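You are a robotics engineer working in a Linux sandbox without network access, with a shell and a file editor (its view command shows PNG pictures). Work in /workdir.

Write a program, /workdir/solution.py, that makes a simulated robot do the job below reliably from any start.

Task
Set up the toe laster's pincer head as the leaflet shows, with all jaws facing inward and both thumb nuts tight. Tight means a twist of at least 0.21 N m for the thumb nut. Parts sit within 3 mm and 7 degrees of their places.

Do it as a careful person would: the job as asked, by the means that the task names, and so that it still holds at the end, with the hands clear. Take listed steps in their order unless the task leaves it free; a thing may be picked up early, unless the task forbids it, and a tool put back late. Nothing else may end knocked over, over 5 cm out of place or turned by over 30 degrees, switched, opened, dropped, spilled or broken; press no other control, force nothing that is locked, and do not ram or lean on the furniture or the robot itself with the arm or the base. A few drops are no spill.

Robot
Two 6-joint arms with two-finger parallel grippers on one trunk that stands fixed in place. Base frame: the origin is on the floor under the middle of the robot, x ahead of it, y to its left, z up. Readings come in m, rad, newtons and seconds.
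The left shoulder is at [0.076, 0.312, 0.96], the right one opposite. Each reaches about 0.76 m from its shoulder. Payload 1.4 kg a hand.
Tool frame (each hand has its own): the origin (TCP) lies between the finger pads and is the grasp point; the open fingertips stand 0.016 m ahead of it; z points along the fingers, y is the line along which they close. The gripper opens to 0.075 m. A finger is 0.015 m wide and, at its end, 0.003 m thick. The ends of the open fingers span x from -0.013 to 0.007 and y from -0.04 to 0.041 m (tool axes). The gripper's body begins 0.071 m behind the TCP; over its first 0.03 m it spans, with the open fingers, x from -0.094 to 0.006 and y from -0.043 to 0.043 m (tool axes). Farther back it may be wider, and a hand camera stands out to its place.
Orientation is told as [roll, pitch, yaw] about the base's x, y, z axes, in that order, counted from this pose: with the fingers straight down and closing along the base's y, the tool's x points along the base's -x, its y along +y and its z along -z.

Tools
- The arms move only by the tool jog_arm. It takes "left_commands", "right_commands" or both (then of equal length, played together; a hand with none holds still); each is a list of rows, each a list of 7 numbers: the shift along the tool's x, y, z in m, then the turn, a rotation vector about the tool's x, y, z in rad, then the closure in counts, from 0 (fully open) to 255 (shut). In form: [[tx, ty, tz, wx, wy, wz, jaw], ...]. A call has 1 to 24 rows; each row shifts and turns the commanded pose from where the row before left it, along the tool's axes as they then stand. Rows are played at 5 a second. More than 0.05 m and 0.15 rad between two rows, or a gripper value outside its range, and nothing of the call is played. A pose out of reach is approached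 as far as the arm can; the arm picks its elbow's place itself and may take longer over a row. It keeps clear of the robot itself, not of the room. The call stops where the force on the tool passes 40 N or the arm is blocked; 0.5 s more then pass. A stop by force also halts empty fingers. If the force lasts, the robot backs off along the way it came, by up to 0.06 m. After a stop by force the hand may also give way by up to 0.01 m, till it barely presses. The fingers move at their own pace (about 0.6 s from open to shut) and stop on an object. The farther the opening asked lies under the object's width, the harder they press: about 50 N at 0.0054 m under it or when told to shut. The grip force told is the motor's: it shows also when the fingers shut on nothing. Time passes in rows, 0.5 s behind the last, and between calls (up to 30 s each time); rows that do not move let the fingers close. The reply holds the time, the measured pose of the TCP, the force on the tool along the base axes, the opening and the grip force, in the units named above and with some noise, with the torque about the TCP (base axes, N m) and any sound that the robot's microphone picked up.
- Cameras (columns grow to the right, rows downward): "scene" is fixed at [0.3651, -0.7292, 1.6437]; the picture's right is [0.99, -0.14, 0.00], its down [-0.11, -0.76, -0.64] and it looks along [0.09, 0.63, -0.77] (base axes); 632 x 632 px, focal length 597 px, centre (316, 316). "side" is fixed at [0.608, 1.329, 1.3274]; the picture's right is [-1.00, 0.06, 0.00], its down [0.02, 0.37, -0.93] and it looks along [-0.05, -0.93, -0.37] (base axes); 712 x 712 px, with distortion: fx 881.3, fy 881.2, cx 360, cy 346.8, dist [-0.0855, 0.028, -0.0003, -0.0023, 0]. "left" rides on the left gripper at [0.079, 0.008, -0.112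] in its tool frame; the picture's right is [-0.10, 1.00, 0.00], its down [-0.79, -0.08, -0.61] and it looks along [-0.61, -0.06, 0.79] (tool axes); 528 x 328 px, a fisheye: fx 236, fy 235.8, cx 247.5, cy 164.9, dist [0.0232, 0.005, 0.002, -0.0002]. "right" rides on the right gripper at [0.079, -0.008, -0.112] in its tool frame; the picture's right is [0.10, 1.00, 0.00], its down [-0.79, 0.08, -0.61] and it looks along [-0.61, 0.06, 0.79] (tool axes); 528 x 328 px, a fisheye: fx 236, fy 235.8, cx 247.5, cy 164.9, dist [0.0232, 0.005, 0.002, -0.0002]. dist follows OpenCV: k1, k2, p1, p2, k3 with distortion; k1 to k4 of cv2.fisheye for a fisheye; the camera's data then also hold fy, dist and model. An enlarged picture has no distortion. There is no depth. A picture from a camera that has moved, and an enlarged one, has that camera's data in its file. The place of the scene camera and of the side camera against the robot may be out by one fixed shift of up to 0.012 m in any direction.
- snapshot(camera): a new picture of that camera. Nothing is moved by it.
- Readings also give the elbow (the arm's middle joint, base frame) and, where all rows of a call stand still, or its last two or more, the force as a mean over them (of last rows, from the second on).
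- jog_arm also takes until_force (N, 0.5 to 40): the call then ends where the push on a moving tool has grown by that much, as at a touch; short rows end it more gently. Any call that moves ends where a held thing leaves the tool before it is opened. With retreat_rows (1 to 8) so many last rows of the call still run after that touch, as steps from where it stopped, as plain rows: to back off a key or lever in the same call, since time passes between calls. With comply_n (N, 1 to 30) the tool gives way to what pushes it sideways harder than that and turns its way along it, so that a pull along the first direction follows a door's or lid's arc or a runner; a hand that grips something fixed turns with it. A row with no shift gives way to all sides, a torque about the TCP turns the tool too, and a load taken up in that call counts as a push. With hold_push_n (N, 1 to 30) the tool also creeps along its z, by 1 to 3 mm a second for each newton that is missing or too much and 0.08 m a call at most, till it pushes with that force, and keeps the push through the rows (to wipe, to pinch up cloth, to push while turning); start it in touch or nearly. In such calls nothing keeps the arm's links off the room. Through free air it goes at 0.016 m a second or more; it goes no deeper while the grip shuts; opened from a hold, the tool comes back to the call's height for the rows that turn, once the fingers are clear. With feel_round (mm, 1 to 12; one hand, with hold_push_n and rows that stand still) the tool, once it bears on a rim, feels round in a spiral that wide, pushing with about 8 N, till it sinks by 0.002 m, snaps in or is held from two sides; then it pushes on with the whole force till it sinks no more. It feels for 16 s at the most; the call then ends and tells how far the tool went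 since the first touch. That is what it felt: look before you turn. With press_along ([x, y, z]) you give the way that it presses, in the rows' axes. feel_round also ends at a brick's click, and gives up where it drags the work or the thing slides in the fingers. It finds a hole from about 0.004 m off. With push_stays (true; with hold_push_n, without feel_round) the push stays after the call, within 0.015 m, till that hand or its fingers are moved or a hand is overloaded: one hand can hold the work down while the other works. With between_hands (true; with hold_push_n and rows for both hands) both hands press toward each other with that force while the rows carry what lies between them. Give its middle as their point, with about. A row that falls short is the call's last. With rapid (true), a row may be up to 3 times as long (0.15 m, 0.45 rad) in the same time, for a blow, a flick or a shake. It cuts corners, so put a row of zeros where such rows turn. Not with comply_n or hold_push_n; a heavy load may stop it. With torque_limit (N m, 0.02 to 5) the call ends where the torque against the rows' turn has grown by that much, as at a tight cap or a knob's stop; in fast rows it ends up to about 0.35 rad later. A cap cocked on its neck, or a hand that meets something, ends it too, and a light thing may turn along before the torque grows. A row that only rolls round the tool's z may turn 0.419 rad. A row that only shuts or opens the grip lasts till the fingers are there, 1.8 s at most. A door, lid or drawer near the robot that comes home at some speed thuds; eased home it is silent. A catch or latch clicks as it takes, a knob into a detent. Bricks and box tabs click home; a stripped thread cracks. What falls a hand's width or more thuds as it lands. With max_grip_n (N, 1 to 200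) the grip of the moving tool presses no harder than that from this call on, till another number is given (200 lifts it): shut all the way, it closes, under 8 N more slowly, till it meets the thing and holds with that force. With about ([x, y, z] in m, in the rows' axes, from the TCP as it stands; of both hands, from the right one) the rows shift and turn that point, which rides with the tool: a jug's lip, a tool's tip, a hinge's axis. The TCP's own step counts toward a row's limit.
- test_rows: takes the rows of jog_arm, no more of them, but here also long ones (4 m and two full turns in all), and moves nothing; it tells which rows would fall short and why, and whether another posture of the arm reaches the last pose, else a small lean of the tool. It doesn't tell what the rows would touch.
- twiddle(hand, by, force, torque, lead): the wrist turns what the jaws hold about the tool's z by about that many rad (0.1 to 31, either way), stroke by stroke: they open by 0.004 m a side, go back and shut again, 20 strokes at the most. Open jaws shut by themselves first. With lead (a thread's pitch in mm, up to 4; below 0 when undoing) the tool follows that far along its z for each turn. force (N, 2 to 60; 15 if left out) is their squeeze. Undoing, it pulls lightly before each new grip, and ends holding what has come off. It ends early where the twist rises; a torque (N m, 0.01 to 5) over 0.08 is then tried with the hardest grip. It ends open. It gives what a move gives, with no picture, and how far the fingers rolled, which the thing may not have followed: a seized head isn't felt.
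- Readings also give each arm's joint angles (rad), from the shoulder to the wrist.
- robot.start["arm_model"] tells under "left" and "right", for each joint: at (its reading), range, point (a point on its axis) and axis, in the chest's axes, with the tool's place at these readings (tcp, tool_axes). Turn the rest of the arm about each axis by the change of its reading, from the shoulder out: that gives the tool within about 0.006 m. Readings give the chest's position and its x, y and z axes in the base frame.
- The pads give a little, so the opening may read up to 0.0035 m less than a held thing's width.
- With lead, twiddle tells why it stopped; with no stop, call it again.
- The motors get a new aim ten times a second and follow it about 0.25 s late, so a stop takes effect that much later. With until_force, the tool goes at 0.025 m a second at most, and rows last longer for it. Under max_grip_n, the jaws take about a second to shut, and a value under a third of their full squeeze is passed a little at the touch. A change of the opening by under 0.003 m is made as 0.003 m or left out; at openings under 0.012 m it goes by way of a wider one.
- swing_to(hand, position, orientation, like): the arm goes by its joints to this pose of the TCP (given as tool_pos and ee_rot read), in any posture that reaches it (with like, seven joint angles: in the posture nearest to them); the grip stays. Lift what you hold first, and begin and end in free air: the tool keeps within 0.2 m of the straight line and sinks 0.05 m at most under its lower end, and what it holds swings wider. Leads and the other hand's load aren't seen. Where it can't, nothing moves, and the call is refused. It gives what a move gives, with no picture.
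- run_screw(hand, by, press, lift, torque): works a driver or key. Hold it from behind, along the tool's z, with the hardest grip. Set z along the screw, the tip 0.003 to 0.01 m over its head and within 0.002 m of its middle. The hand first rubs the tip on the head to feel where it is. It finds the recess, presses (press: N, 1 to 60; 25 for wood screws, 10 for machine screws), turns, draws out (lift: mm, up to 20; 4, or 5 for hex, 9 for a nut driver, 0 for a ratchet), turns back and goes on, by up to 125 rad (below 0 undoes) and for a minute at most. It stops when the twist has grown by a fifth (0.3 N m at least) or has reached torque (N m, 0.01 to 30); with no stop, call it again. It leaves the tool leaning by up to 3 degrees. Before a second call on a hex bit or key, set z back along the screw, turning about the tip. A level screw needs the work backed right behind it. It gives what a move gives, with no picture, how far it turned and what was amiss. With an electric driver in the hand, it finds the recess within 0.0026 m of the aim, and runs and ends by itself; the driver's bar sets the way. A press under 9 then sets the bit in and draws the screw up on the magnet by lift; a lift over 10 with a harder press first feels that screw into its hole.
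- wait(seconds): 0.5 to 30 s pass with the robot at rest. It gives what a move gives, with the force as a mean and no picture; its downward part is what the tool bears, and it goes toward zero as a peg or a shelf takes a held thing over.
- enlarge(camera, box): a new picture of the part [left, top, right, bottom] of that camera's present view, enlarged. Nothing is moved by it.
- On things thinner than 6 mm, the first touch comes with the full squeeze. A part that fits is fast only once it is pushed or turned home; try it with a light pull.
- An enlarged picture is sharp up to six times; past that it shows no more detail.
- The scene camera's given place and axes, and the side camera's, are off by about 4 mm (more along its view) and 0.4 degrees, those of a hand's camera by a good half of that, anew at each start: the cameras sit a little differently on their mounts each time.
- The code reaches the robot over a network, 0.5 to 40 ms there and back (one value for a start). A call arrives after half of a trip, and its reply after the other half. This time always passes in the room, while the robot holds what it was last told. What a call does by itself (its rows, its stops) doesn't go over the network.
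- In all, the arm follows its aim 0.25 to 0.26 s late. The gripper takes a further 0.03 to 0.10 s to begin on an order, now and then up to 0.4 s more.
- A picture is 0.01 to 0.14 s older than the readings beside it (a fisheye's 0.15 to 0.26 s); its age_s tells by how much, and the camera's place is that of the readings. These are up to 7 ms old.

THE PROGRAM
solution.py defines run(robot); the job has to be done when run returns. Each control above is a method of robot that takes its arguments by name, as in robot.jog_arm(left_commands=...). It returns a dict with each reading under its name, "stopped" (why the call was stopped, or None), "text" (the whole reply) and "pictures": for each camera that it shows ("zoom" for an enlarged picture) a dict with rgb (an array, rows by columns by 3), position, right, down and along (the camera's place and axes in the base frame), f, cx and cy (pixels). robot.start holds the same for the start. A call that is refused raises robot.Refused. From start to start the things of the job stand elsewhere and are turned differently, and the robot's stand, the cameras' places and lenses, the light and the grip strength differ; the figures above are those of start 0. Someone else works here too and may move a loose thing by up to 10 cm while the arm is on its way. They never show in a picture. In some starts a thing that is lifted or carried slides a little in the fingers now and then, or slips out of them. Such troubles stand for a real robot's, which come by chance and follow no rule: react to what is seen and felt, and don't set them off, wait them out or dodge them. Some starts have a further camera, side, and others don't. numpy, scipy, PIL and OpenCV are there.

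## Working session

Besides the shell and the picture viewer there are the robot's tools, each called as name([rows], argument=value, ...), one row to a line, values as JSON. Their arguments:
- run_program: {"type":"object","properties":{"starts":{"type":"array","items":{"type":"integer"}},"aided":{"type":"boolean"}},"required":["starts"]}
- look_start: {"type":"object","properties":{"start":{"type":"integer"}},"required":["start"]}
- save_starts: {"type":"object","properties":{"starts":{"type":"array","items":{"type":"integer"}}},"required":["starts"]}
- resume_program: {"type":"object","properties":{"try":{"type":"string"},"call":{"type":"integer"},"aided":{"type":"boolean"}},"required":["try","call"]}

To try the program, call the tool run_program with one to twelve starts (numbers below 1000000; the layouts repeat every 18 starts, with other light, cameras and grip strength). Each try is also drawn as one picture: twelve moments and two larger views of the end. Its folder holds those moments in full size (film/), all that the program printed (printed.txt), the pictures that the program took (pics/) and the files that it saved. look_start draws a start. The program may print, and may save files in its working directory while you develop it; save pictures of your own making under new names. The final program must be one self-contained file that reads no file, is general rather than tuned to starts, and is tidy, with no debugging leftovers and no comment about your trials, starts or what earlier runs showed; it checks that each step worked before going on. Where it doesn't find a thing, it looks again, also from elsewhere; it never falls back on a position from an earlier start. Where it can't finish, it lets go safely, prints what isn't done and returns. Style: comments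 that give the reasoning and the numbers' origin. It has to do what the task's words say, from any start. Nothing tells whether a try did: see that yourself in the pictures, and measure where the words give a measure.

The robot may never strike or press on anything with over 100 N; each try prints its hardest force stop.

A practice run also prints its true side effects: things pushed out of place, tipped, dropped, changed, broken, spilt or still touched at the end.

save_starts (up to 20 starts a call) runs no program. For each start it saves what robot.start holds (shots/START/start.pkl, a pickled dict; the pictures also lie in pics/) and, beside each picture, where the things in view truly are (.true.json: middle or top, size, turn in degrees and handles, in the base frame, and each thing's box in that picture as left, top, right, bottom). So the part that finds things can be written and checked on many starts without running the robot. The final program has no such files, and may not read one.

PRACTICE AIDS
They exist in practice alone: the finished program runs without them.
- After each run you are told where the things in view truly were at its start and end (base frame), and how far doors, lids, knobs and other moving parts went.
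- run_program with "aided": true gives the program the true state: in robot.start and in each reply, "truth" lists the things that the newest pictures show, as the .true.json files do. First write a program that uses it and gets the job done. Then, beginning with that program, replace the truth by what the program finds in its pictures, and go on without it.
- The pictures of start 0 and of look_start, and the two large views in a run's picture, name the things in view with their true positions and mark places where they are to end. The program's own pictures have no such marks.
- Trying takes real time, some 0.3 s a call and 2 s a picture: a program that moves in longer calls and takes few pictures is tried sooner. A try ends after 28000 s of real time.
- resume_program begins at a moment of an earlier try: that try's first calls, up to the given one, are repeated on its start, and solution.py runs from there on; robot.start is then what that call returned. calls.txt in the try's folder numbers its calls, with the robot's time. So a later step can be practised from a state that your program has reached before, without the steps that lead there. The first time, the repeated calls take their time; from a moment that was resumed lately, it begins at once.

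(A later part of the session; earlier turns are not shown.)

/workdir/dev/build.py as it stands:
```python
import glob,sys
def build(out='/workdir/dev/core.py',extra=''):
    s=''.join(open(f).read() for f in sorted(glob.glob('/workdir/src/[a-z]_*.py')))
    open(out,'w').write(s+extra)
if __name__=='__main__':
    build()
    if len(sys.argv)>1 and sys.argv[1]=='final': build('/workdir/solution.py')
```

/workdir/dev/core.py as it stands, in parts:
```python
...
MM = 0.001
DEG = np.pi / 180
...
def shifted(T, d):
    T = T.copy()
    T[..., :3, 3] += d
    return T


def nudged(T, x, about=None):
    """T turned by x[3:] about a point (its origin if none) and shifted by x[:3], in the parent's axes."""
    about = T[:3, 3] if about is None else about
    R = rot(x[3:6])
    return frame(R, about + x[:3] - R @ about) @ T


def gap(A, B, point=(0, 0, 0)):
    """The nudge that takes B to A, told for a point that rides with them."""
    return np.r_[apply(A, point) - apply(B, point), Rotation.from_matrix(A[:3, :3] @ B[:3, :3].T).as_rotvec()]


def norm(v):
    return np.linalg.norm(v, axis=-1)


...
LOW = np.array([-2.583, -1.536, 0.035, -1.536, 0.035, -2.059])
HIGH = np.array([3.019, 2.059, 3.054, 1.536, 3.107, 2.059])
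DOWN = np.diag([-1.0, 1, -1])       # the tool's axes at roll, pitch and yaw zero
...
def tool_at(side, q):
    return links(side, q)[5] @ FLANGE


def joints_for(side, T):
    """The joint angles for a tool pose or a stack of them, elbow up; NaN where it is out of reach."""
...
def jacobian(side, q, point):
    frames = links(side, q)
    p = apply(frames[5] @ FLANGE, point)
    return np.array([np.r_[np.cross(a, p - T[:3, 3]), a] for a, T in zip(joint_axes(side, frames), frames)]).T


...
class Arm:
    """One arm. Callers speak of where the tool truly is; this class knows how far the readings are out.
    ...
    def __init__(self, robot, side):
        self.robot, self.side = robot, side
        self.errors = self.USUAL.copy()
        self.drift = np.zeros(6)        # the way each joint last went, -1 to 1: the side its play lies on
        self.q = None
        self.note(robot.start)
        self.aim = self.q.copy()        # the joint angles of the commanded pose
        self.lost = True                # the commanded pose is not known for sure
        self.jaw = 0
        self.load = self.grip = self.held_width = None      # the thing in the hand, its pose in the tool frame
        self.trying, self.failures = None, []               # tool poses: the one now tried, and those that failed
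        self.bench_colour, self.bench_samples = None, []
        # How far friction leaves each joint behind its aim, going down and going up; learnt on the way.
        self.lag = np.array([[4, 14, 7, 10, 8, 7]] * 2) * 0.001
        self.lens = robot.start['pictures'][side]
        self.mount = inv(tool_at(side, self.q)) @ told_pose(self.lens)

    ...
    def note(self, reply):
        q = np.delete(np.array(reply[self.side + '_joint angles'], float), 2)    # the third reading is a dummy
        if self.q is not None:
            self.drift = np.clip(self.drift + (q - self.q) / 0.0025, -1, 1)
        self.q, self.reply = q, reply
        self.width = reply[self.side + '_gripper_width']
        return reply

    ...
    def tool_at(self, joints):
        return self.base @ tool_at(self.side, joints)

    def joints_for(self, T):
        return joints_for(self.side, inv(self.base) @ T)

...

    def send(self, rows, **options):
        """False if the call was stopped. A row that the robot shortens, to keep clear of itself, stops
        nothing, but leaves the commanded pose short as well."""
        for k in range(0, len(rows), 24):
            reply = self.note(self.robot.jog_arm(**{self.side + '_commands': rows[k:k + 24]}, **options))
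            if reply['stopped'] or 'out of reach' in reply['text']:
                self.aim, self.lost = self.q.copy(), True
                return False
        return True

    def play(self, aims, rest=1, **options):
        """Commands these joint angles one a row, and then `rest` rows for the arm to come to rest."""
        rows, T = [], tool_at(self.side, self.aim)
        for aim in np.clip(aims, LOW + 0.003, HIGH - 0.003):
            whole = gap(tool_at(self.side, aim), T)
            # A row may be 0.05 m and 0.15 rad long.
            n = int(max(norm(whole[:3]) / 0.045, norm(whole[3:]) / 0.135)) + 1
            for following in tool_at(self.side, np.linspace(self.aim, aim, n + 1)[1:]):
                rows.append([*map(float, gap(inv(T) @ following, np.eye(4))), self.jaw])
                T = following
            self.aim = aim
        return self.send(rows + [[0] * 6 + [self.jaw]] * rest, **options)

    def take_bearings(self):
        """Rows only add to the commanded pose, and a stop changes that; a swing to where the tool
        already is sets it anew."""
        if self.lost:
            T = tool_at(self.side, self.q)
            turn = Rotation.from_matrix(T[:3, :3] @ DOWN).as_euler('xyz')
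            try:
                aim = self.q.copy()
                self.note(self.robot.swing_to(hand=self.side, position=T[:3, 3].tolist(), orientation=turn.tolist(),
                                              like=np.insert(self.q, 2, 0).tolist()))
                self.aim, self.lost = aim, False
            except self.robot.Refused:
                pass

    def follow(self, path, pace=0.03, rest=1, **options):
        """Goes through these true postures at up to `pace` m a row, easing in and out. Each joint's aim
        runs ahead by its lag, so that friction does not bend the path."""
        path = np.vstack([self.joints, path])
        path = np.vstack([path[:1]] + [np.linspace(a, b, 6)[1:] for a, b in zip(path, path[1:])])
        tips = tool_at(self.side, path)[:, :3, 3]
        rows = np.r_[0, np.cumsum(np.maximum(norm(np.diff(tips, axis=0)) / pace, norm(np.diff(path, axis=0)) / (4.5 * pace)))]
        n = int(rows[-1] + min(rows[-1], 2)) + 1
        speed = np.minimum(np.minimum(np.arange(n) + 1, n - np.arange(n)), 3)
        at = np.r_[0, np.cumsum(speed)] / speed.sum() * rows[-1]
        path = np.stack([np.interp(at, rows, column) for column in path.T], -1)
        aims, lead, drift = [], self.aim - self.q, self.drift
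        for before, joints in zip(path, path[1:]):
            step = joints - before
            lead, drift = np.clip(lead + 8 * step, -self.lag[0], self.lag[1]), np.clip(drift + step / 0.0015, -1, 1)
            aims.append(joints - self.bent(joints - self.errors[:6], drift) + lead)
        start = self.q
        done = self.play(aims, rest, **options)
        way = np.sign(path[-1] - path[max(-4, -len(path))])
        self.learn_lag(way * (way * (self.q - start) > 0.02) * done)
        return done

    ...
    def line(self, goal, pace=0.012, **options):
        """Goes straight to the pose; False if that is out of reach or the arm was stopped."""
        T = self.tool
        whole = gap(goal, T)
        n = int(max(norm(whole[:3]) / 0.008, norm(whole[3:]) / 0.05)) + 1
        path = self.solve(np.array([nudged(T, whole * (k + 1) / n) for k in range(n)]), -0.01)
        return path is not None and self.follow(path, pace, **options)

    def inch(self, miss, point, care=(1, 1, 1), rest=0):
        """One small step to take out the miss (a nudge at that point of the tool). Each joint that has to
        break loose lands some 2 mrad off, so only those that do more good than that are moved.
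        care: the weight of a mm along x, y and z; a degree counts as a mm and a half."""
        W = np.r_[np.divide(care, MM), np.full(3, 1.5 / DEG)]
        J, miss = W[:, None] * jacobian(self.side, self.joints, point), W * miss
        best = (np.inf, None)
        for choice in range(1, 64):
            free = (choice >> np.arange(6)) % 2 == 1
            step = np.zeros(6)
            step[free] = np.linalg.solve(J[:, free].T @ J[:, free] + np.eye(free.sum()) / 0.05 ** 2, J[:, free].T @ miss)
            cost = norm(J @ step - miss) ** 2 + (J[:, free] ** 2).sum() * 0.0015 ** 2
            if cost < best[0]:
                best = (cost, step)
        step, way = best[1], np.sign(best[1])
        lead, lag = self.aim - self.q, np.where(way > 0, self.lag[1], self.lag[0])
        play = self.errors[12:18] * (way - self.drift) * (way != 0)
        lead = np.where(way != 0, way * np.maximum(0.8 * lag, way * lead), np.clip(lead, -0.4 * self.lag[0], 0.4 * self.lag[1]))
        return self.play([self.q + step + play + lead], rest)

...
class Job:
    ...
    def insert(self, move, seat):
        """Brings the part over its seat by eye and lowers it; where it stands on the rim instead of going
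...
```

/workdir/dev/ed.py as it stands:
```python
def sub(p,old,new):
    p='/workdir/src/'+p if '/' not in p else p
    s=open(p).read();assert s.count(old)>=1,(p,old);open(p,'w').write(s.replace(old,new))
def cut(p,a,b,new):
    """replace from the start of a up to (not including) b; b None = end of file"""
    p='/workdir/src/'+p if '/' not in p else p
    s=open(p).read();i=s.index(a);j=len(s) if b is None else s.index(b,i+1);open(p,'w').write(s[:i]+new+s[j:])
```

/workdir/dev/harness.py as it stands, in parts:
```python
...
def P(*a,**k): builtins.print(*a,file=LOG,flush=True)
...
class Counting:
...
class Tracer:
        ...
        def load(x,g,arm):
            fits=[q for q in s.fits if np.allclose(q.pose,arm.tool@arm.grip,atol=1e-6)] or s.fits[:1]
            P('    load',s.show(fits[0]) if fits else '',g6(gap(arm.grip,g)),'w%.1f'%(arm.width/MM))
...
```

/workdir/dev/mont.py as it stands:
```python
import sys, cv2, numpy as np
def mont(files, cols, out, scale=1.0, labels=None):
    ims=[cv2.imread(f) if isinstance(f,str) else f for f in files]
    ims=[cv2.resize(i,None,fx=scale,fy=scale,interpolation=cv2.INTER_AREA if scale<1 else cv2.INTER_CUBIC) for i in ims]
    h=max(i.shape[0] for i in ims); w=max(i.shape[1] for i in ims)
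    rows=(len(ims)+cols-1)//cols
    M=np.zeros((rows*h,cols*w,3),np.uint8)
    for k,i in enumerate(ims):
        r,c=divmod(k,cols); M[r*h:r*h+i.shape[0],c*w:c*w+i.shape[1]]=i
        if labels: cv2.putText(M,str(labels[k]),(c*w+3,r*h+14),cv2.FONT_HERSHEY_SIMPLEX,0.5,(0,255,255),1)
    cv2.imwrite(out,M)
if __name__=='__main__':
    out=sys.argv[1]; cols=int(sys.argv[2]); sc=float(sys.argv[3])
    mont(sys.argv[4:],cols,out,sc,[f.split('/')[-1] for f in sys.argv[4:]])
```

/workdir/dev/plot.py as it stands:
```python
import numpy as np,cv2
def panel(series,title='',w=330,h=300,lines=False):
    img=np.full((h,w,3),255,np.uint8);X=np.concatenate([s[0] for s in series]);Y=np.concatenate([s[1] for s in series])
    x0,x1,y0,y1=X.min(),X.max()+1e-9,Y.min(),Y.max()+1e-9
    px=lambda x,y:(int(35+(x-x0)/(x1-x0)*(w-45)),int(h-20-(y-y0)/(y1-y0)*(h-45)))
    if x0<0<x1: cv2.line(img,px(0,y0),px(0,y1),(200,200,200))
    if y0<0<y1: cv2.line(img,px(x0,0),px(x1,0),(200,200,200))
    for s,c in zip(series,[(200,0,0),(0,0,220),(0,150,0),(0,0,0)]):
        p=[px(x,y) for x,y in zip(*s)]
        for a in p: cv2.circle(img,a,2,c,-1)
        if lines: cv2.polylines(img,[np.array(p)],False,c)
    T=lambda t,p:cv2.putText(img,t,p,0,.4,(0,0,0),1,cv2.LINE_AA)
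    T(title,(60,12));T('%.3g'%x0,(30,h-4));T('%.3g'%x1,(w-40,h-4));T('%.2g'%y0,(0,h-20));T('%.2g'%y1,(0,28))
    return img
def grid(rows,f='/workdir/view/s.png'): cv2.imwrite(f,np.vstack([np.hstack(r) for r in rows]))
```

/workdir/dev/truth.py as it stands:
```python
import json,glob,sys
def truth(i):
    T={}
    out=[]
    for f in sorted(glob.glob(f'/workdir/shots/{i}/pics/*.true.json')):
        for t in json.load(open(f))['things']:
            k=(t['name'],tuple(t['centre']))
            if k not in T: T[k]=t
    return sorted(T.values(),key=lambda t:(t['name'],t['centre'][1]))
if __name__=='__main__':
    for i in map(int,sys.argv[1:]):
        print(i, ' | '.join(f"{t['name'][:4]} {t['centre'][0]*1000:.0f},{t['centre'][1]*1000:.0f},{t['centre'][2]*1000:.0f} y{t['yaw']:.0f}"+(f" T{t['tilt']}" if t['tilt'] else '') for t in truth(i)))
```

View /workdir/view/s.png

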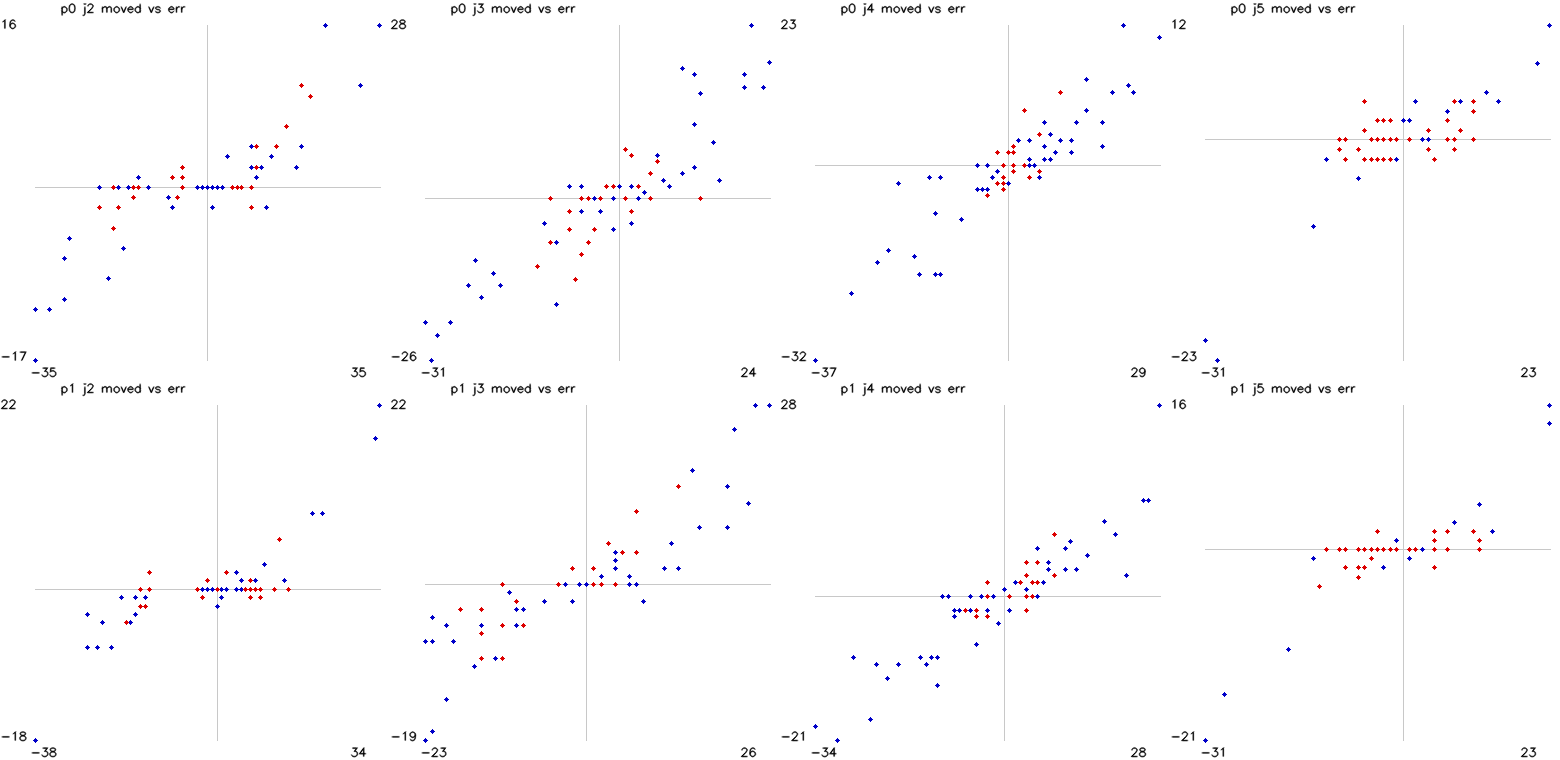

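```bash
cd /workdir/dev && cat > steps3.py <<'EOF'
from util import *
from plot import *
D=pickle.load(open('../runs/035_start6/D.pkl','rb'));rows=[]
for p in (0,1):
    pr=[(a,b) for a,b in zip(D,D[1:]) if b['p']==p and b['tag'][0]=='s']
    def rounded(q,d):
        T=tool_at('right',q);T[:3,3]=T[:3,3].round(d);return joints_for('right',T)-q
    E=np.array([b['aim']-a['q'] for a,b in pr])*1000;M=np.array([b['q']-a['q'] for a,b in pr])*1000
    R=np.array([rounded(b['aim'],3) for a,b in pr])*1000
    print('rounding std',R.std(0))
    for j in (2,3):
        X=np.c_[E[:,j],R[:,j],np.ones(len(E))];c=np.linalg.lstsq(X,M[:,j],rcond=None)[0];print('   ',c.round(2),np.std(X@c-M[:,j]))
    # reading pose vs FK of joints
    G=np.array([b['pos']-tool_at('right',b['q'])[:3,3] for a,b in pr])*1000;print('pos-FK',G.mean(0),G.std(0))
    q=pr[0][0]['q'];J=jacobian('right',q,(0,0,0));U,s,V=np.linalg.svd(J);print(s,V[-1],V[-2])
    A=np.array([b['aim']-b['q'] for a,b in pr])*1000
    n=len(A)//2;print('repeatability',(A[:n]-A[n:]).std(0)/2**.5);print(np.corrcoef((A[:n]-A[n:]).T).round(2))
EOF
python3 steps3.py
```

```text
rounding std [0.547 1.673 3.236 1.746 0.118 0.534]
    [ 0.73 -0.07  1.12] 4.82165186715168
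    [ 0.66 -0.32 -0.82] 3.876783307860043
pos-FK [-0.033 -0.053 -0.026] [0.251 0.287 0.333]
[1.815 1.459 1.015 0.336 0.328 0.074] [-0.    -0.396  0.81  -0.433  0.    -0.002] [ 0.664  0.033  0.001 -0.032  0.223  0.712]
repeatability [1.005 2.424 4.294 3.467 1.819 2.118]
[[ 1.    0.17 -0.34  0.02  0.68  0.17]
 [ 0.17  1.   -0.52  0.44  0.35  0.24]
 [-0.34 -0.52  1.   -0.64 -0.38 -0.38]
 [ 0.02  0.44 -0.64  1.    0.14  0.25]
 [ 0.68  0.35 -0.38  0.14  1.    0.34]
 [ 0.17  0.24 -0.38  0.25  0.34  1.  ]]
rounding std [0.736 1.223 2.437 1.571 0.253 0.825]
    [0.53 0.27 0.98] 3.6024595453917283
    [ 0.55 -0.18 -0.09] 3.088301617705953
pos-FK [-0.034 -0.023  0.033] [0.231 0.315 0.323]
[1.897 1.356 0.985 0.343 0.257 0.092] [ 0.034 -0.388  0.796 -0.459  0.012  0.056] [ 0.489  0.319 -0.183 -0.473  0.197  0.602]
repeatability [1.011 1.578 2.674 2.862 2.306 1.438]
[[ 1.    0.07  0.02  0.14  0.37  0.36]
 [ 0.07  1.    0.19  0.19  0.1  -0.24]
 [ 0.02  0.19  1.   -0.31  0.26 -0.08]
 [ 0.14  0.19 -0.31  1.   -0.24 -0.11]
 [ 0.37  0.1   0.26 -0.24  1.    0.38]
 [ 0.36 -0.24 -0.08 -0.11  0.38  1.  ]]
```

```bash
cd /workdir/dev && cat > e1.py <<'EOF'
from ed import *
sub('d_arm.py',"""        self.lost = True                # the commanded pose is not known for sure
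""","""        self.doubt = np.inf             # how many calls have added to the commanded pose since it was set
""")
cut('d_arm.py','    def send(self','    def play(self','''    def send(self, rows, **options):
        """False if the call was stopped. A row that the robot shortens, to keep clear of itself, stops
        nothing, but leaves the commanded pose short as well."""
        for k in range(0, len(rows), 24):
            reply = self.note(self.robot.jog_arm(**{self.side + '_commands': rows[k:k + 24]}, **options))
            self.doubt += 1
            if reply['stopped'] or 'out of reach' in reply['text']:
                self.aim, self.doubt = self.q.copy(), np.inf
                return False
        return True

''')
cut('d_arm.py','    def take_bearings(self','    def follow(self','''    def set_aim(self, aim):
        """Commands joint angles close to the present ones outright. Rows only add to the commanded pose,
        which strays by some tenths of a mm with each call and is changed by a stop; a swing sets it anew.
        Near a joint's stop the robot might pick another posture for a swing, so there it has to be a row."""
        T = tool_at(self.side, aim)
        turn = Rotation.from_matrix(T[:3, :3] @ DOWN).as_euler('xyz')
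        try:
            if min((aim - LOW).min(), (HIGH - aim).min()) > 0.02:
                stopped = self.note(self.robot.swing_to(hand=self.side, position=T[:3, 3].tolist(), orientation=turn.tolist(),
                                                        like=np.insert(aim, 2, 0).tolist()))['stopped']
                self.aim, self.doubt = (self.q.copy(), np.inf) if stopped else (aim, 0)
                return not stopped
        except self.robot.Refused:
            pass
        return self.play([aim], rest=0)

''')
sub('d_arm.py',"""        path = np.vstack([self.joints, path])
""","""        if self.doubt > 5:
            self.set_aim(self.aim)
        path = np.vstack([self.joints, path])
""")
sub('d_arm.py',"care=(1, 1, 1), rest=0):","care=(1, 1, 1)):")
sub('d_arm.py',"return self.play([self.q + step + play + lead], rest)","return self.set_aim(self.q + step + play + lead)")
import re
s=open('/workdir/src/h_job.py').read();s=re.sub(r' *arm\.take_bearings\(\)\n','',s);open('/workdir/src/h_job.py','w').write(s)
EOF
python3 e1.py && python3 build.py && grep -n "take_bearings\|\.lost" core.py; cat > ../solution.py <<'EOF'
import os,sys
os.environ['OMP_NUM_THREADS']=os.environ['OPENBLAS_NUM_THREADS']='1'
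sys.path.insert(0,'/workdir/dev')
from harness import *
import harness,pickle
def run(robot):
    harness.LOG=open('o.txt','w');arm=Arm(Counting(robot),'right');D=[];rng=np.random.default_rng(3);pt=np.array([0,0,.045])
    o=arm.set_aim
    def rec(aim):
        a=dict(aim0=arm.aim.copy(),q0=arm.q.copy(),aim=aim.copy(),lag=arm.lag.copy());r=o(aim);a['q']=arm.q.copy();D.append(a);return r
    arm.set_aim=rec
    for pi,q in enumerate(([-0.6,.85,0.98,1.10,1.58,-0.49],[-0.6,.6,1.2,1.0,1.0,0.4],[-0.6,.35,1.9,.7,1.58,-0.49],[-.5,.85,.7,1.0,1.9,1.0])):
        q=np.array(q);arm.follow(np.array([q]),0.04);T0=arm.tool
        for k in range(14):
            goal=nudged(T0,np.r_[rng.uniform(-.01,.01,3),rng.uniform(-.03,.03,3)])
            arm.line(shifted(goal,[0,0,.03]));arm.line(goal);out=[]
            for n in range(9):
                miss=gap(goal,arm.tool,pt);out.append('%.1f/%.1f'%(norm(miss[:3]*[1,1,.6])/MM,norm(miss[3:])/DEG))
                if norm(miss[:3]*[1,1,.6])<.7*MM and norm(miss[3:])<.7*DEG: break
                arm.inch(miss,pt,(1,1,.6))
            harness.P(pi,*out)
        harness.P(arm.lag*1000)
    pickle.dump(D,open('D.pkl','wb'))
EOF
```

```text
(no output)
```

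run_program(starts=[6], aided=true)

```text
start 6: the program ran to its end; ended at 384 s after 338 calls; force stops 0; side effects: none; picture: runs/036_start6/film.png
truly, at the start (base frame, m): toe pincer middle [0.431, -0.367, 0.777], turned -175.0 degrees; corner pincer middle [0.62, 0.032, 0.777], turned -117.0 degrees; corner pincer middle [0.521, -0.361, 0.777], turned -93.0 degrees; side pincer middle [0.342, 0.239, 0.783], turned -75.0 degrees; side pincer middle [0.33, -0.369, 0.783], turned -93.0 degrees; side pincer middle [0.365, 0.15, 0.783], turned -75.0 degrees; side pincer middle [0.377, 0.106, 0.783], turned -75.0 degrees; insole pad middle [0.469, 0.011, 0.75], turned 88.0 degrees; last guide middle [0.429, -0.617, 0.759], turned -88.0 degrees; wiper plate middle [0.6, 0.178, 0.745], turned -173.0 degrees; wiper plate middle [0.522, -0.498, 0.745], turned 88.0 degrees; thumb nut middle [0.687, -0.097, 0.748], turned -123.0 degrees; thumb nut middle [0.341, -0.141, 0.748], turned -38.0 degrees; pincer holder middle [0.332, -0.425, 0.75], turned -93.0 degrees; pincer holder middle [0.364, 0.174, 0.75], turned -75.0 degrees
truly, at the end (base frame, m): toe pincer middle [0.431, -0.367, 0.777], turned -175.0 degrees; corner pincer middle [0.62, 0.032, 0.777], turned -117.0 degrees; corner pincer middle [0.521, -0.361, 0.777], turned -93.0 degrees; side pincer middle [0.342, 0.239, 0.783], turned -75.0 degrees; side pincer middle [0.33, -0.369, 0.783], turned -93.0 degrees; side pincer middle [0.365, 0.15, 0.783], turned -75.0 degrees; side pincer middle [0.377, 0.106, 0.783], turned -75.0 degrees; insole pad middle [0.469, 0.011, 0.75], turned 88.0 degrees; last guide middle [0.429, -0.617, 0.759], turned -88.0 degrees; wiper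 plate middle [0.6, 0.178, 0.745], turned -173.0 degrees; wiper plate middle [0.522, -0.498, 0.745], turned 88.0 degrees; thumb nut middle [0.687, -0.097, 0.748], turned -123.0 degrees; thumb nut middle [0.341, -0.141, 0.748], turned -38.0 degrees; pincer holder middle [0.332, -0.425, 0.75], turned -93.0 degrees; pincer holder middle [0.364, 0.174, 0.75], turned -75.0 degrees
```

```bash
cd /workdir/runs; cat 036_start6/o.txt
```

```text
0 2.8/0.6 2.4/0.6 3.0/0.6 0.9/0.2 1.0/0.4 0.9/0.4 1.1/0.4 1.3/0.3 0.7/0.2
0 2.2/0.5 1.4/0.4 3.1/0.4 0.9/0.3 3.9/0.6 0.5/0.2
0 2.6/0.6 0.9/0.2 0.8/0.4 0.8/0.4 0.3/0.2
0 1.7/0.4 1.1/0.1 1.1/0.2 1.1/0.2 2.3/0.5 0.9/0.2 0.7/0.1 0.6/0.2
0 0.3/0.2
0 1.4/0.5 5.7/1.0 3.3/0.7 1.4/0.2 1.0/0.1 0.7/0.5 0.9/0.3 2.5/0.6 1.6/0.5
0 2.4/0.5 1.0/0.2 1.1/0.3 0.6/0.2
0 2.0/0.4 1.6/0.3 1.2/0.2 0.4/0.2
0 1.8/0.3 0.9/0.3 0.9/0.1 3.1/0.7 2.0/0.3 2.3/0.4 5.5/0.9 2.5/0.4 3.0/0.5
0 2.8/0.5 1.4/0.3 3.5/0.8 1.0/0.3 0.9/0.3 1.8/0.3 1.4/0.3 0.6/0.3
0 1.7/0.2 0.5/0.2
0 1.4/0.2 2.4/0.6 1.5/0.3 0.8/0.3 2.7/0.7 2.3/0.4 2.3/0.6 1.1/0.2 1.0/0.2
0 1.9/0.2 1.2/0.2 0.8/0.6 1.7/0.2 1.1/0.3 0.8/0.6 3.1/0.4 2.0/0.6 1.2/0.4
0 1.3/0.1 0.5/0.5
[[ 4.287 20.046  6.873  9.572  9.137  5.906]
 [ 4.003 12.714  6.903  8.932 10.021  9.826]]
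1 1.3/0.1 3.6/0.2 0.4/0.2
1 1.3/0.2 2.0/0.6 1.0/0.3 1.1/0.1 0.6/0.3
1 1.3/0.2 1.1/0.4 0.4/0.4
1 1.3/0.3 0.3/0.2
1 2.1/0.4 2.9/0.3 0.6/0.3
1 0.8/0.3 1.0/0.3 0.3/0.2
1 1.1/0.3 1.8/0.4 1.7/0.6 1.4/0.2 0.7/0.2 0.7/0.1
1 0.8/0.4 3.8/0.7 1.4/0.3 0.2/0.0
1 1.3/0.4 1.2/0.2 0.8/0.2 0.9/0.4 0.5/0.1
1 1.0/0.3 0.8/0.3 1.1/0.3 0.7/0.1 0.7/0.1 1.9/0.6 1.3/0.3 0.4/0.2
1 0.9/0.1 0.8/0.4 0.8/0.1 1.9/0.2 2.4/0.4 2.5/0.4 1.0/0.1 0.7/0.1
1 1.7/0.3 2.6/0.7 0.3/0.1
1 1.5/0.7 2.8/0.8 0.8/0.3 0.9/0.2 1.2/0.1 1.3/0.3 0.9/0.1 2.4/0.6 0.7/0.2
1 0.4/0.1
[[ 3.759 18.385  8.692 13.663 11.046  8.288]
 [ 3.507 12.071 10.955  8.903 10.372  8.459]]
2 0.9/0.4 0.9/0.1 0.3/0.2
2 1.4/0.2 0.7/0.4
2 0.8/0.4 0.3/0.2
2 1.2/0.2 0.8/0.2 0.3/0.2
2 0.8/0.4 1.1/0.3 0.5/0.1
2 0.3/0.2
2 0.5/0.1
2 2.1/0.3 1.1/0.3 0.9/0.3 0.6/0.3
2 0.5/0.3
2 0.7/0.3 0.7/0.1 0.7/0.1
2 0.6/0.3
2 0.6/0.3
2 1.1/0.3 0.6/0.2
2 0.4/0.1
[[ 5.087 15.513 10.852  9.11  12.131  7.429]
 [ 4.003  9.848  7.82   9.568 10.746  9.082]]
3 2.5/0.4 1.7/0.4 2.2/0.7 2.2/0.7 5.9/0.9 4.5/0.9 2.3/0.4 0.9/0.5 1.7/0.6
3 1.7/0.4 1.0/0.3 2.1/0.3 1.7/0.6 1.2/0.4 1.3/0.4 1.7/0.4 1.8/0.5 0.1/0.3
3 2.4/0.5 3.0/0.6 14.2/2.8 4.9/0.6 3.0/0.4 3.5/0.5 1.8/0.5 0.6/0.2
3 1.1/0.4 3.7/0.6 12.1/2.2 2.1/0.5 5.6/0.8 3.5/0.7 4.0/0.3 5.8/0.9 4.6/0.7
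3 2.1/0.3 2.3/0.4 1.3/0.3 1.6/0.4 1.7/0.2 2.9/0.4 1.6/0.2 2.3/0.3 2.0/0.3
3 2.8/0.6 1.5/0.2 1.9/0.4 2.2/0.5 1.8/0.2 3.4/0.9 1.2/0.1 1.5/0.4 4.7/0.7
3 4.0/0.8 1.5/0.4 2.5/0.2 2.0/0.2 1.6/0.4 1.6/0.2 0.9/0.1 0.3/0.1
3 2.5/0.3 1.1/0.2 4.5/0.7 5.6/1.3 4.1/1.0 8.4/1.0 3.3/0.2 9.1/1.7 2.8/0.4
3 1.8/0.7 5.2/0.6 3.4/0.2 6.7/1.3 2.8/0.1 2.8/0.1 0.8/0.1 0.5/0.2
3 2.0/0.6 4.3/0.8 2.7/0.4 2.3/0.4 3.2/0.5 6.3/1.3 5.2/0.9 3.8/0.9 1.3/0.3
3 1.4/0.3 1.4/0.3 2.0/0.4 0.7/0.4
3 1.4/0.6 3.0/0.8 2.3/0.6 0.7/0.2 0.4/0.1
3 0.9/0.2 0.6/0.6
3 0.8/0.3 1.1/0.2 0.5/0.3
[[ 4.717 17.923  5.229 10.044 10.177  7.917]
 [ 4.046 10.941  4.683  7.193  9.916 11.446]]
```

```bash
cd /workdir/dev && cat > steps4.py <<'EOF'
from util import *
D=pickle.load(open('../runs/036_start6/D.pkl','rb'))
f=lambda v:' '.join('%4.0f'%x for x in v*1000)
d=[x for x in D if x['q'][2]<.83]
print(' aim-q0                       | aim-aim0                      | moved                         | aim-q')
for x in d[:75]: print(f(x['aim']-x['q0']),'|',f(x['aim']-x['aim0']),'|',f(x['q']-x['q0']),'|',f(x['aim']-x['q']),' %.2f'%x['q'][2])
EOF
python3 steps4.py
```

```text
 aim-q0                       | aim-aim0                      | moved                         | aim-q
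   2   -8    5   -5  -14   10 |   -3   18  -15   12  -21   14 |    0    2    7   -2  -11    2 |    2  -10   -2   -3   -3    8  0.82
   2  -24   -2   -3   13    3 |    0  -14    0    0   17   -4 |    0   -2    0   -2    5    0 |    2  -22   -2   -1    8    3  0.82
   2  -27   -2   -1    4    3 |    0   -5    0    0   -4    0 |    0   -1   -5    2   -1    2 |    2  -26    3   -3    5    1  0.81
   2   -8    3   10    4   -9 |    0   18    0   13   -1  -10 |    0    0    3    9    0   -4 |    2   -8   -0    1    4   -5  0.81
   2  -19   -0  -19    4   -2 |    0  -11    0  -20    0    2 |    0   -2   -3  -14    0    0 |    2  -17    3   -5    4   -2  0.81
   2   -8    3   16    4   -2 |    0    9    0   21    0    0 |    0    0    8    8    0    0 |    2   -8   -5    8    4   -2  0.82
   2   -8  -13    4    4   -2 |    0    0   -7   -4    0    0 |    1   -2   -8   -1    1    0 |    1   -6   -5    5    3   -2  0.81
   1   14   -2    4   10   10 |    0   20    2   -1    7   12 |   -1    2   -4    7    2    4 |    2   12    2   -3    8    6  0.81
   2    5   15  -18    4   -7 |    0   -7   13  -15   -4  -13 |    0    0    0    0   -2   -7 |    2    5   15  -18    6   -0  0.81
  -2    4   24  -12   11   16 |    1   -1   11  -11   17    3 |   -2    4    7    0    4    5 |   -0   -0   17  -12    7   11  0.64
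  -0  -15    3   -4  -16   -9 |    0  -15  -14    8  -23  -20 |    4    0    7   -3   -7    0 |   -4  -15   -4   -1   -9   -9  0.65
  -2   -6  -17   11   -4  -13 |    2    9  -14   11    4   -4 |    0   -2   -2    5    2   -3 |   -2   -4  -15    6   -6  -10  0.65
  -2   -4  -23    3   -4   -3 |    0    0   -7   -3    2    7 |    0   -3  -28    5    0    0 |   -2   -1    5   -2   -4   -3  0.62
  -2   -1   33  -18   -4   -3 |    0    0   28  -16    0    0 |    0    5   42  -17    0    0 |   -2   -6   -9   -1   -4   -3  0.66
  -2  -24   -3  -11   -4   -3 |    0  -18    5  -10    0    0 |    0   -4   -2   -7    0    0 |   -2  -20   -1   -4   -4   -3  0.66
  -2   -6  -20   19   -4   -3 |    0   14  -19   24    0    0 |   -2   -3  -12   16   -2    0 |   -0   -3   -8    3   -2   -3  0.65
  -0   -3   10  -14   -2   -3 |    0    0   18  -17    0    0 |    0    2    8   -7    0    0 |   -0   -5    2   -7   -2   -3  0.65
  -0   -5  -14    9   -2   -3 |    0    0  -16   16    0    0 |    2   -2    2    0    2    0 |   -2   -3  -16    9   -4   -3  0.66
  -0  -25    4   -4   -4   -3 |    0   -5   -8    7    1    1 |    2  -10   12   -5    0    2 |   -2  -15   -8    1   -4   -5  0.83
  -0   -6  -26   20   -4   11 |    0    0  -12   15    0   12 |    2   -2  -11    9    2    7 |   -2   -4  -15   11   -6    4  0.83
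  -2   -4   -3   17  -12  -12 |    0    0   12    6   -5  -16 |   -2    0   -5   12   -5   -5 |   -0   -4    2    5   -7   -7  0.82
  -0   -4   14  -17   11   -3 |    0    0   12  -21   17    4 |    2    0    0   -4    3    0 |   -2   -4   14  -13    8   -3  0.82
  -0    4  -13   -1    4   -3 |    0   -8   -5    0   -1    0 |    2    2  -16    5    1    0 |   -2    2    3   -6    3   -3  0.82
  -2    2   16  -12    3   -3 |    0    0   13   -6    0    0 |   -2    0    9   -5   -1    0 |   -0    2    7   -7    4   -3  0.83
   1    4   18  -12   10   -3 |    0  -11   26  -22    4    6 |   -2   12  -23   10    0    0 |    3   -8   41  -22   10   -3  0.50
   1   -6   52   -4   12   -3 |   -2    2   11   19    2    0 |    2   -3   75  -15    7    0 |   -1   -3  -23   11    5   -3  0.57
  -1   -3  -84   28  -14   -3 |    0    0  -61   16  -19    0 |   -2   -9  -71   21  -11    0 |    1    6  -13    7   -3   -3  0.50
   1    4   35  -27   13   -3 |    0   -2   49  -33   16    0 |   -2    7   33  -23    4   -2 |    3   -3    2   -4    9   -1  0.54
   1  -21    2   -4    4   -1 |   -2  -18    0    0   -5    0 |    2    0    3   -2    0    0 |   -1  -21   -1   -2    4   -1  0.54
  -1  -31   -1   -2   10   -1 |    0  -10    0    0    6    0 |    0  -14   -1   -2    0    2 |   -1  -17    0    0   10   -3  0.54
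  -1   -6   13    0    4   -3 |    0   11   13    0   -6    0 |    0    0    7    0    0    0 |   -1   -6    6    0    4   -3  0.55
   1    4   -3    3  -16  -12 |   -4  -11   10   -7   -5  -18 |    0    2  -19    7    0   -7 |    1    2   16   -4  -16   -5  0.49
   1    2   32  -14  -21   -3 |    0    0   17  -11   -5    2 |   -1   12   54  -19   -9    0 |    2  -10  -22    5  -12   -3  0.55
   1  -36  -37    3   13   -3 |   -1  -26  -15   -1   25    0 |    0  -19  -35    9    4    0 |    1  -17   -2   -6    9   -3  0.51
   1   -6   18  -13    4   -3 |    0   11   20   -7   -5    0 |    1    2   37  -18    2    2 |    0   -8  -19    5    2   -5  0.55
   0   -6  -49   23    2   -3 |    0    2  -30   17    0    2 |   -1  -11  -28   14    0    0 |    1    5  -21    9    2   -3  0.52
   1   19   -3    3    2   -3 |    0   15   18   -5    0    0 |    0   20    5   -8    0    0 |    1   -1   -8   11    2   -3  0.53
   1   -1  -32   32    2   -3 |    0    0  -24   21    0    0 |    0   -9  -40   29    0   -2 |    1    8    8    3    2   -1  0.49
   1    4   40  -27    2   -1 |    0   -4   32  -30    0    0 |    0    5   -2    2    0    2 |    1   -1   42  -29    2   -3  0.48
   1   -1   68  -44    2   -3 |    0    0   26  -15    0    0 |    0    9   51  -28    1    0 |    1  -10   17  -16    1   -3  0.54
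  -2   -6  -16   10   -4   -3 |    3    8  -12   14    5    3 |    0   -2   -8   12    1    0 |   -2   -4   -8   -2   -5   -3  0.74
  -2   -4    7  -18   -4   -3 |    0    0   15  -16    1    0 |    2    2    0   -5    0    0 |   -4   -6    7  -13   -4   -3  0.74
  -2   -6    2  -18   -4   -3 |    2    0   -5   -5    0    0 |    0    0   -4   -7    0    0 |   -2   -6    6  -11   -4   -3  0.73
  -2   -6   12   -3   -4   -3 |    0    0    5    8    0    0 |   -2    0   14   -7   -1   -2 |   -0   -6   -2    4   -3   -1  0.75
  -0   -6  -17   17   -3   11 |    0    0  -15   13    0   13 |    2   -4  -21   22    1    9 |   -2   -2    4   -5   -4    2  0.73
  -2   -2   22  -24   -4  -12 |    0    0   18  -18    0  -15 |    0    2    5   -8    0   -5 |   -2   -4   17  -16   -4   -7  0.73
  -2   14    2   -3   -4   -3 |    0   18  -15   12    0    4 |    0    7    9   -6    0    0 |   -2    7   -7    3   -4   -3  0.74
  -2  -19   -3    3   -4   -3 |    0  -26    3    0    0    0 |    0    0   -2    2    0    0 |   -2  -19   -1    1   -4   -3  0.74
  -2  -25   -1    1   -4   -3 |    0   -6    0    0    0    0 |    0   -7    0   -2    0    0 |   -2  -18   -1    3   -4   -3  0.74
   1    4   14    3    4   -3 |   -1   -7   15   -6   -4    4 |   -2    2   -2    7   -2    2 |    3    2   16   -4    6   -5  0.57
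   1   13    2   -3    4   -9 |   -2   10  -14    0   -2   -4 |    0    1   -2   -2    0   -5 |    1   12    4   -1    4   -4  0.57
   1    4   11   -1    4   13 |    0   -7    7    0    0   17 |    0    0   16   -2    0    5 |    1    4   -5    1    4    8  0.59
   1    4  -13    1    4    4 |    0    0   -8    0    0   -4 |    0    6  -28   11    0    0 |    1   -2   15  -10    4    4  0.56
   1   -2   21   -3    4    4 |    0    0    6    7    0    0 |    2    0   16    3    2    2 |   -1   -2    5   -6    2    2  0.58
  -1   -2  -14  -11    2   -9 |    0    0  -19   -5    0  -11 |   -2    0  -14   -3   -2   -2 |    1   -2    0   -8    4   -7  0.56
   1   -2    8   -3    4   -3 |    0    0    8    5    0    4 |    0    0    0    8    0    0 |    1   -2    8  -11    4   -3  0.56
   1   -2   13  -21    4   -3 |    0    0    5  -10    0    0 |    0    1   30  -26    0    0 |    1   -3  -17    5    4   -3  0.59
   1  -26   -2    3    9   -3 |    0  -23   14   -2    6    0 |    0   -7   -6    7    2    0 |    1  -19    4   -4    7   -3  0.59
   1   -6  -25   17   14   21 |   -2   12  -19   21   19    5 |    0   -7   -7    9    7   11 |    1    1  -18    8    7   10  0.70
   1    1   -2  -12    4  -13 |    0    0   15  -21   -4  -22 |   -2    4   11  -19   -2   -9 |    3   -3  -13    7    6   -4  0.71
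   1   -3  -29   22    4   -3 |   -2    0  -16   15   -2    0 |    2   -2    0    1    0    0 |   -1   -1  -29   21    4   -3  0.71
  -1   -1  -41   32    4   -3 |    0    0  -12   12    0    0 |   -2   -2  -14    9    0    0 |    1    1  -27   23    4   -3  0.70
   1    1    8    3    4   -3 |    0    0   35  -20    0    0 |    0    4    7    0    0    2 |    1   -3    1    3    4   -5  0.71
   1  -18    1    3    4   -3 |    0  -14    0    0    0    2 |    0   -4   -2    4    2    0 |    1  -14    3   -1    2   -3  0.70
   1   -6    1   -9    2   -3 |    0    7   -2   -9    0    0 |    0    2   -5    0   -2   -2 |    1   -8    6   -9    4   -1  0.70
   1   15    1   -3    9   -3 |   -0    7  -13    1    4    5 |   -2    8    4   -5    2    0 |    3    7   -3    2    7   -3  0.39
   1    4  -11   11    4   -3 |   -2   -3   -9    9   -4    0 |    0   23  -74   38    0    0 |    1  -19   63  -27    4   -3  0.32
   1   -6   83  -32    4   -3 |    0   13   20   -5    0    0 |    0    5   39  -10    0    0 |    1  -11   44  -22    4   -3  0.36
   1   -6  -34   16    4   -3 |    0    5  -78   38    0    0 |    0  -19   28  -16    0   -2 |    1   13  -62   32    4   -1  0.39
   1    4  -82   39    4   13 |    0   -9  -20    7    0   14 |    0   14  -95   50    2    5 |    1  -10   13  -11    2    8  0.29
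   1   -6   61  -39  -12    5 |    0    4   47  -27  -14   -3 |    2  -16   60  -33   -5    0 |   -1   10    1   -6   -7    5  0.35
  -1    4   22  -19   11    5 |    0   -6   21  -13   18    0 |   -2    7   56  -29    5    0 |    1   -3  -34   10    6    5  0.41
   1  -38   -2  -10  -11    5 |    0  -35   32  -20  -17    0 |    0  -14  -37   15   -5    2 |    1  -24   35  -25   -6    3  0.37
   1   -6   49  -33   -4  -11 |    0   17   15   -8    2  -14 |    0    9   37  -22    0   -3 |    1  -15   12  -11   -4   -8  0.41
  -2  -40    1   -5   -4   12 |    3   -5  -31   23    6   19 |    0  -22    4   -1    2    7 |   -2  -18   -3   -4   -6    5  0.69
```

```bash
cd /workdir/dev && cat > ../solution.py <<'EOF'
import os,sys
os.environ['OMP_NUM_THREADS']=os.environ['OPENBLAS_NUM_THREADS']='1'
sys.path.insert(0,'/workdir/dev')
from harness import *
import harness,pickle
def run(robot):
    harness.LOG=open('o.txt','w');arm=Arm(Counting(robot),'right');D=[];rng=np.random.default_rng(3)
    base=np.array([-.5,.9,.6,1.05,1.57,.3]);arm.follow(np.array([base]),0.04)
    for mode in ('swing','jog'):
        for name,d in (('same',np.zeros(6)),('j1',np.eye(6)[0]),('j2',np.eye(6)[1]),('j3',np.eye(6)[2]),('j4',np.eye(6)[3]),('j5',np.eye(6)[4]),('j6',np.eye(6)[5]),('w',np.array([0,-.49,1,-.51,0,0]))):
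            arm.set_aim(base);arm.set_aim(base);out=[]
            for s in (0,5,10,15,20,20,20,10,0,-10,-20,-20,20,-20,0,0):
                aim=base+d*s/1000+[0,0,0,0,0,1e-5*len(out)]
                arm.set_aim(aim) if mode=='swing' else arm.play([aim],0)
                out.append((aim-arm.q)*1000);D.append(dict(mode=mode,name=name,aim=aim,q=arm.q.copy()))
            for j in (1,2,3): harness.P(mode,name,'e%d'%(j+1),' '.join('%4.0f'%e[j] for e in out))
    pickle.dump(D,open('D.pkl','wb'))
EOF
```

```text
(no output)
```

run_program(starts=[6], aided=true)

```text
start 6: the program ran to its end; ended at 216 s after 290 calls; force stops 0; side effects: none; picture: runs/037_start6/film.png
truly, at the start (base frame, m): toe pincer middle [0.431, -0.367, 0.777], turned -175.0 degrees; corner pincer middle [0.62, 0.032, 0.777], turned -117.0 degrees; corner pincer middle [0.521, -0.361, 0.777], turned -93.0 degrees; side pincer middle [0.342, 0.239, 0.783], turned -75.0 degrees; side pincer middle [0.33, -0.369, 0.783], turned -93.0 degrees; side pincer middle [0.365, 0.15, 0.783], turned -75.0 degrees; side pincer middle [0.377, 0.106, 0.783], turned -75.0 degrees; insole pad middle [0.469, 0.011, 0.75], turned 88.0 degrees; last guide middle [0.429, -0.617, 0.759], turned -88.0 degrees; wiper plate middle [0.6, 0.178, 0.745], turned -173.0 degrees; wiper plate middle [0.522, -0.498, 0.745], turned 88.0 degrees; thumb nut middle [0.687, -0.097, 0.748], turned -123.0 degrees; thumb nut middle [0.341, -0.141, 0.748], turned -38.0 degrees; pincer holder middle [0.332, -0.425, 0.75], turned -93.0 degrees; pincer holder middle [0.364, 0.174, 0.75], turned -75.0 degrees
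truly, at the end (base frame, m): toe pincer middle [0.431, -0.367, 0.777], turned -175.0 degrees; corner pincer middle [0.62, 0.032, 0.777], turned -117.0 degrees; corner pincer middle [0.521, -0.361, 0.777], turned -93.0 degrees; side pincer middle [0.342, 0.239, 0.783], turned -75.0 degrees; side pincer middle [0.33, -0.369, 0.783], turned -93.0 degrees; side pincer middle [0.365, 0.15, 0.783], turned -75.0 degrees; side pincer middle [0.377, 0.106, 0.783], turned -75.0 degrees; insole pad middle [0.469, 0.011, 0.75], turned 88.0 degrees; last guide middle [0.429, -0.617, 0.759], turned -88.0 degrees; wiper plate middle [0.6, 0.178, 0.745], turned -173.0 degrees; wiper plate middle [0.522, -0.498, 0.745], turned 88.0 degrees; thumb nut middle [0.687, -0.097, 0.748], turned -123.0 degrees; thumb nut middle [0.341, -0.141, 0.748], turned -38.0 degrees; pincer holder middle [0.332, -0.425, 0.75], turned -93.0 degrees; pincer holder middle [0.364, 0.174, 0.75], turned -75.0 degrees
```

```bash
cd /workdir/runs; echo "s               0    5   10   15   20   20   20   10    0  -10  -20  -20   20  -20    0    0"; awk '{printf "%-6s%-5s%s",$1,$2,$3; for(i=4;i<=NF;i++)printf "%5s",$i; print ""}' 037_start6/o.txt
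```

```text
s               0    5   10   15   20   20   20   10    0  -10  -20  -20   20  -20    0    0
swing same e2    8    8    8    8    8    8    8    8    8    8    8    8    8    8    8    8
swing same e3   -7   -7   -7   -7   -7   -9   -9   -9   -9   -9   -9   -9   -9   -9   -9   -9
swing same e4   13   13   13   13   13   13   13   13   13   13   13   13   13   13   13   13
swing j1   e2    8    8    8   10   10   10   10    6    8    6    5    5    6    3    5    5
swing j1   e3   -9  -13  -11  -11  -11   -6   -6   -7   -7   -4  -11  -11   -4    1   -4   -2
swing j1   e4   13   12   12   10    8    8    8    8    3    3    5    5   -2   -4   -1   -1
swing j2   e2    5    6   13    9   11   11   11   -1  -15  -16  -17  -17   18  -22   -1   -2
swing j2   e3   -2  -13  -18    0   -6   -6   -6   22   10   -6    5    0    1    1    5    5
swing j2   e4   -1    5    6   -2    1    1    1  -11   -6    1   -2   -2   -1    1   -6   -8
swing j3   e2   -2   -6   -2    1   -2   -2   -2    3    3    3   -2   -2   -6   -1   -4   -4
swing j3   e3    5  -18  -31   -1   -7   -7   -7    4    8   -5   -1   -1    4  -10  -14  -16
swing j3   e4   -8    5   15   -2    3    3    3   -2   -2    1    3    3   -1    3    6    8
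swing j4   e2   -4   -1    1    1    1    1    1   -4   -4   -2   -1   -4   -1   -2   -4   -4
swing j4   e3  -16  -25   -4  -13    1    0    0   21    0   -4   14   -2   -6    1  -16  -16
swing j4   e4    8    8    8    7    2    2    2  -10   -1   -7  -14    0    9   -3   13   13
swing j5   e2   -4   -4   -2   -1   -1   -1   -1   -1   -1    3    1   -1   -1   -2   -2   -1
swing j5   e3  -16  -16    5    8   12   14   14  -20  -21    8    0  -11  -11    1    1    1
swing j5   e4   13   13   -2   -8   -8   -9   -9    6    8   -1    3    5    6   -4   -2   -2
swing j6   e2   -1   -1   -1   -1   -1   -1   -1   -9  -11  -11  -11  -11   -9   -6   -2   -2
swing j6   e3    1    1    1    5    7    7    7   29    1   -2   -2   -2   -2  -18   -6   -4
swing j6   e4   -2   -2   -2   -1   -2   -2   -2  -13   -4   -2   -2   -2   -1    5    6    5
swing w    e2   -2   -4   -7  -11  -14  -14  -14   -9   -2    4   11   11  -11   13    3    3
swing w    e3   -4    1    6   -5    0    0    0  -10  -21  -31  -26  -15   -7  -20    0    0
swing w    e4    5    2   -0    0   -2   -2   -2    3   10   15   16   13   -2   13    3    3
jog   same e2    3    3    3    3    3    3    3    3    3    3    3    3    3    3    3    1
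jog   same e3    1    1    1    1    1    1    1    1    1    1    1    1    1    1    3    3
jog   same e4    3    3    3    3    3    3    3    3    3    3    3    3    3    3    3    3
jog   j1   e2    1    1    1    1   -1   -1   -1    1    3    1    1    1    3   -1   -1   -1
jog   j1   e3    3    3   -7  -13  -16  -16  -16  -16    5    8    0    0    0   -2   -9   -9
jog   j1   e4    3    3    5    6    6    6    6    8   -1   -2   -2   -2   -1   -2    1    1
jog   j2   e2    1    6    9   13   12   12   12    2   -4  -12  -17  -19   19  -17   10   10
jog   j2   e3   -9  -11  -11   -2  -13   -9   -9    8   15   10    5    1    3   -7  -11  -11
jog   j2   e4    3    6    8   -1    1    1    1   -4   -6   -2    1   -1   -1    1    8    8
jog   j3   e2   10    8    8    8    6    5    5    3    3    5   -2   -2   -6   -4   -4   -4
jog   j3   e3  -13   -8   -4  -13  -14  -14  -14    6  -13  -19    4   -6    0  -26  -18  -23
jog   j3   e4   10    8    3    5    5    5    5    1    1   10    1    1   -1   12   12   10
jog   j4   e2   -4   -1   -4   -1   -2   -2   -2   -1    1    3    5    3    8    5    3    1
jog   j4   e3  -23    7   -6   -9   -4   -6   -6   -6  -11    0   -7   -6  -14    8  -18  -23
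jog   j4   e4   10   -6    4    4    7    7    7   -3    8    7   -1    2    5   -8   13   13
jog   j5   e2    3    3    5    3    3    3    3    1   -2   -2   -1   -1   -4   -9   -6   -6
jog   j5   e3  -27  -25  -20    0    5    8    8   10   -9  -20   -7   -7   24    3  -13  -13
jog   j5   e4   15   15    8    1   -6   -6   -6   -6    3    6    1    1  -11   -6    5    5
jog   j6   e2   -6   -6   -6   -6   -4   -4   -4   -1   -2   -1   -4   -2   -2    1   -1   -1
jog   j6   e3  -13  -13  -20  -20  -18  -18  -18    5    5    5    5    5  -20    5    1    1
jog   j6   e4    5    5    8    8    6    6    6   -1   -2   -1   -4   -2    8   -4   -2   -2
jog   w    e2   -1   -4   -7   -9  -12  -12  -12   -6   -1    4   11   11  -12   13   -1   -1
jog   w    e3    1   -4    1    6   -1   -1   -1  -15  -25  -35  -13  -13    0   -1    0    0
jog   w    e4   -2   -4   -6   -9   -5   -5   -5    1    6   11   11   11   -4    8    1    1
```

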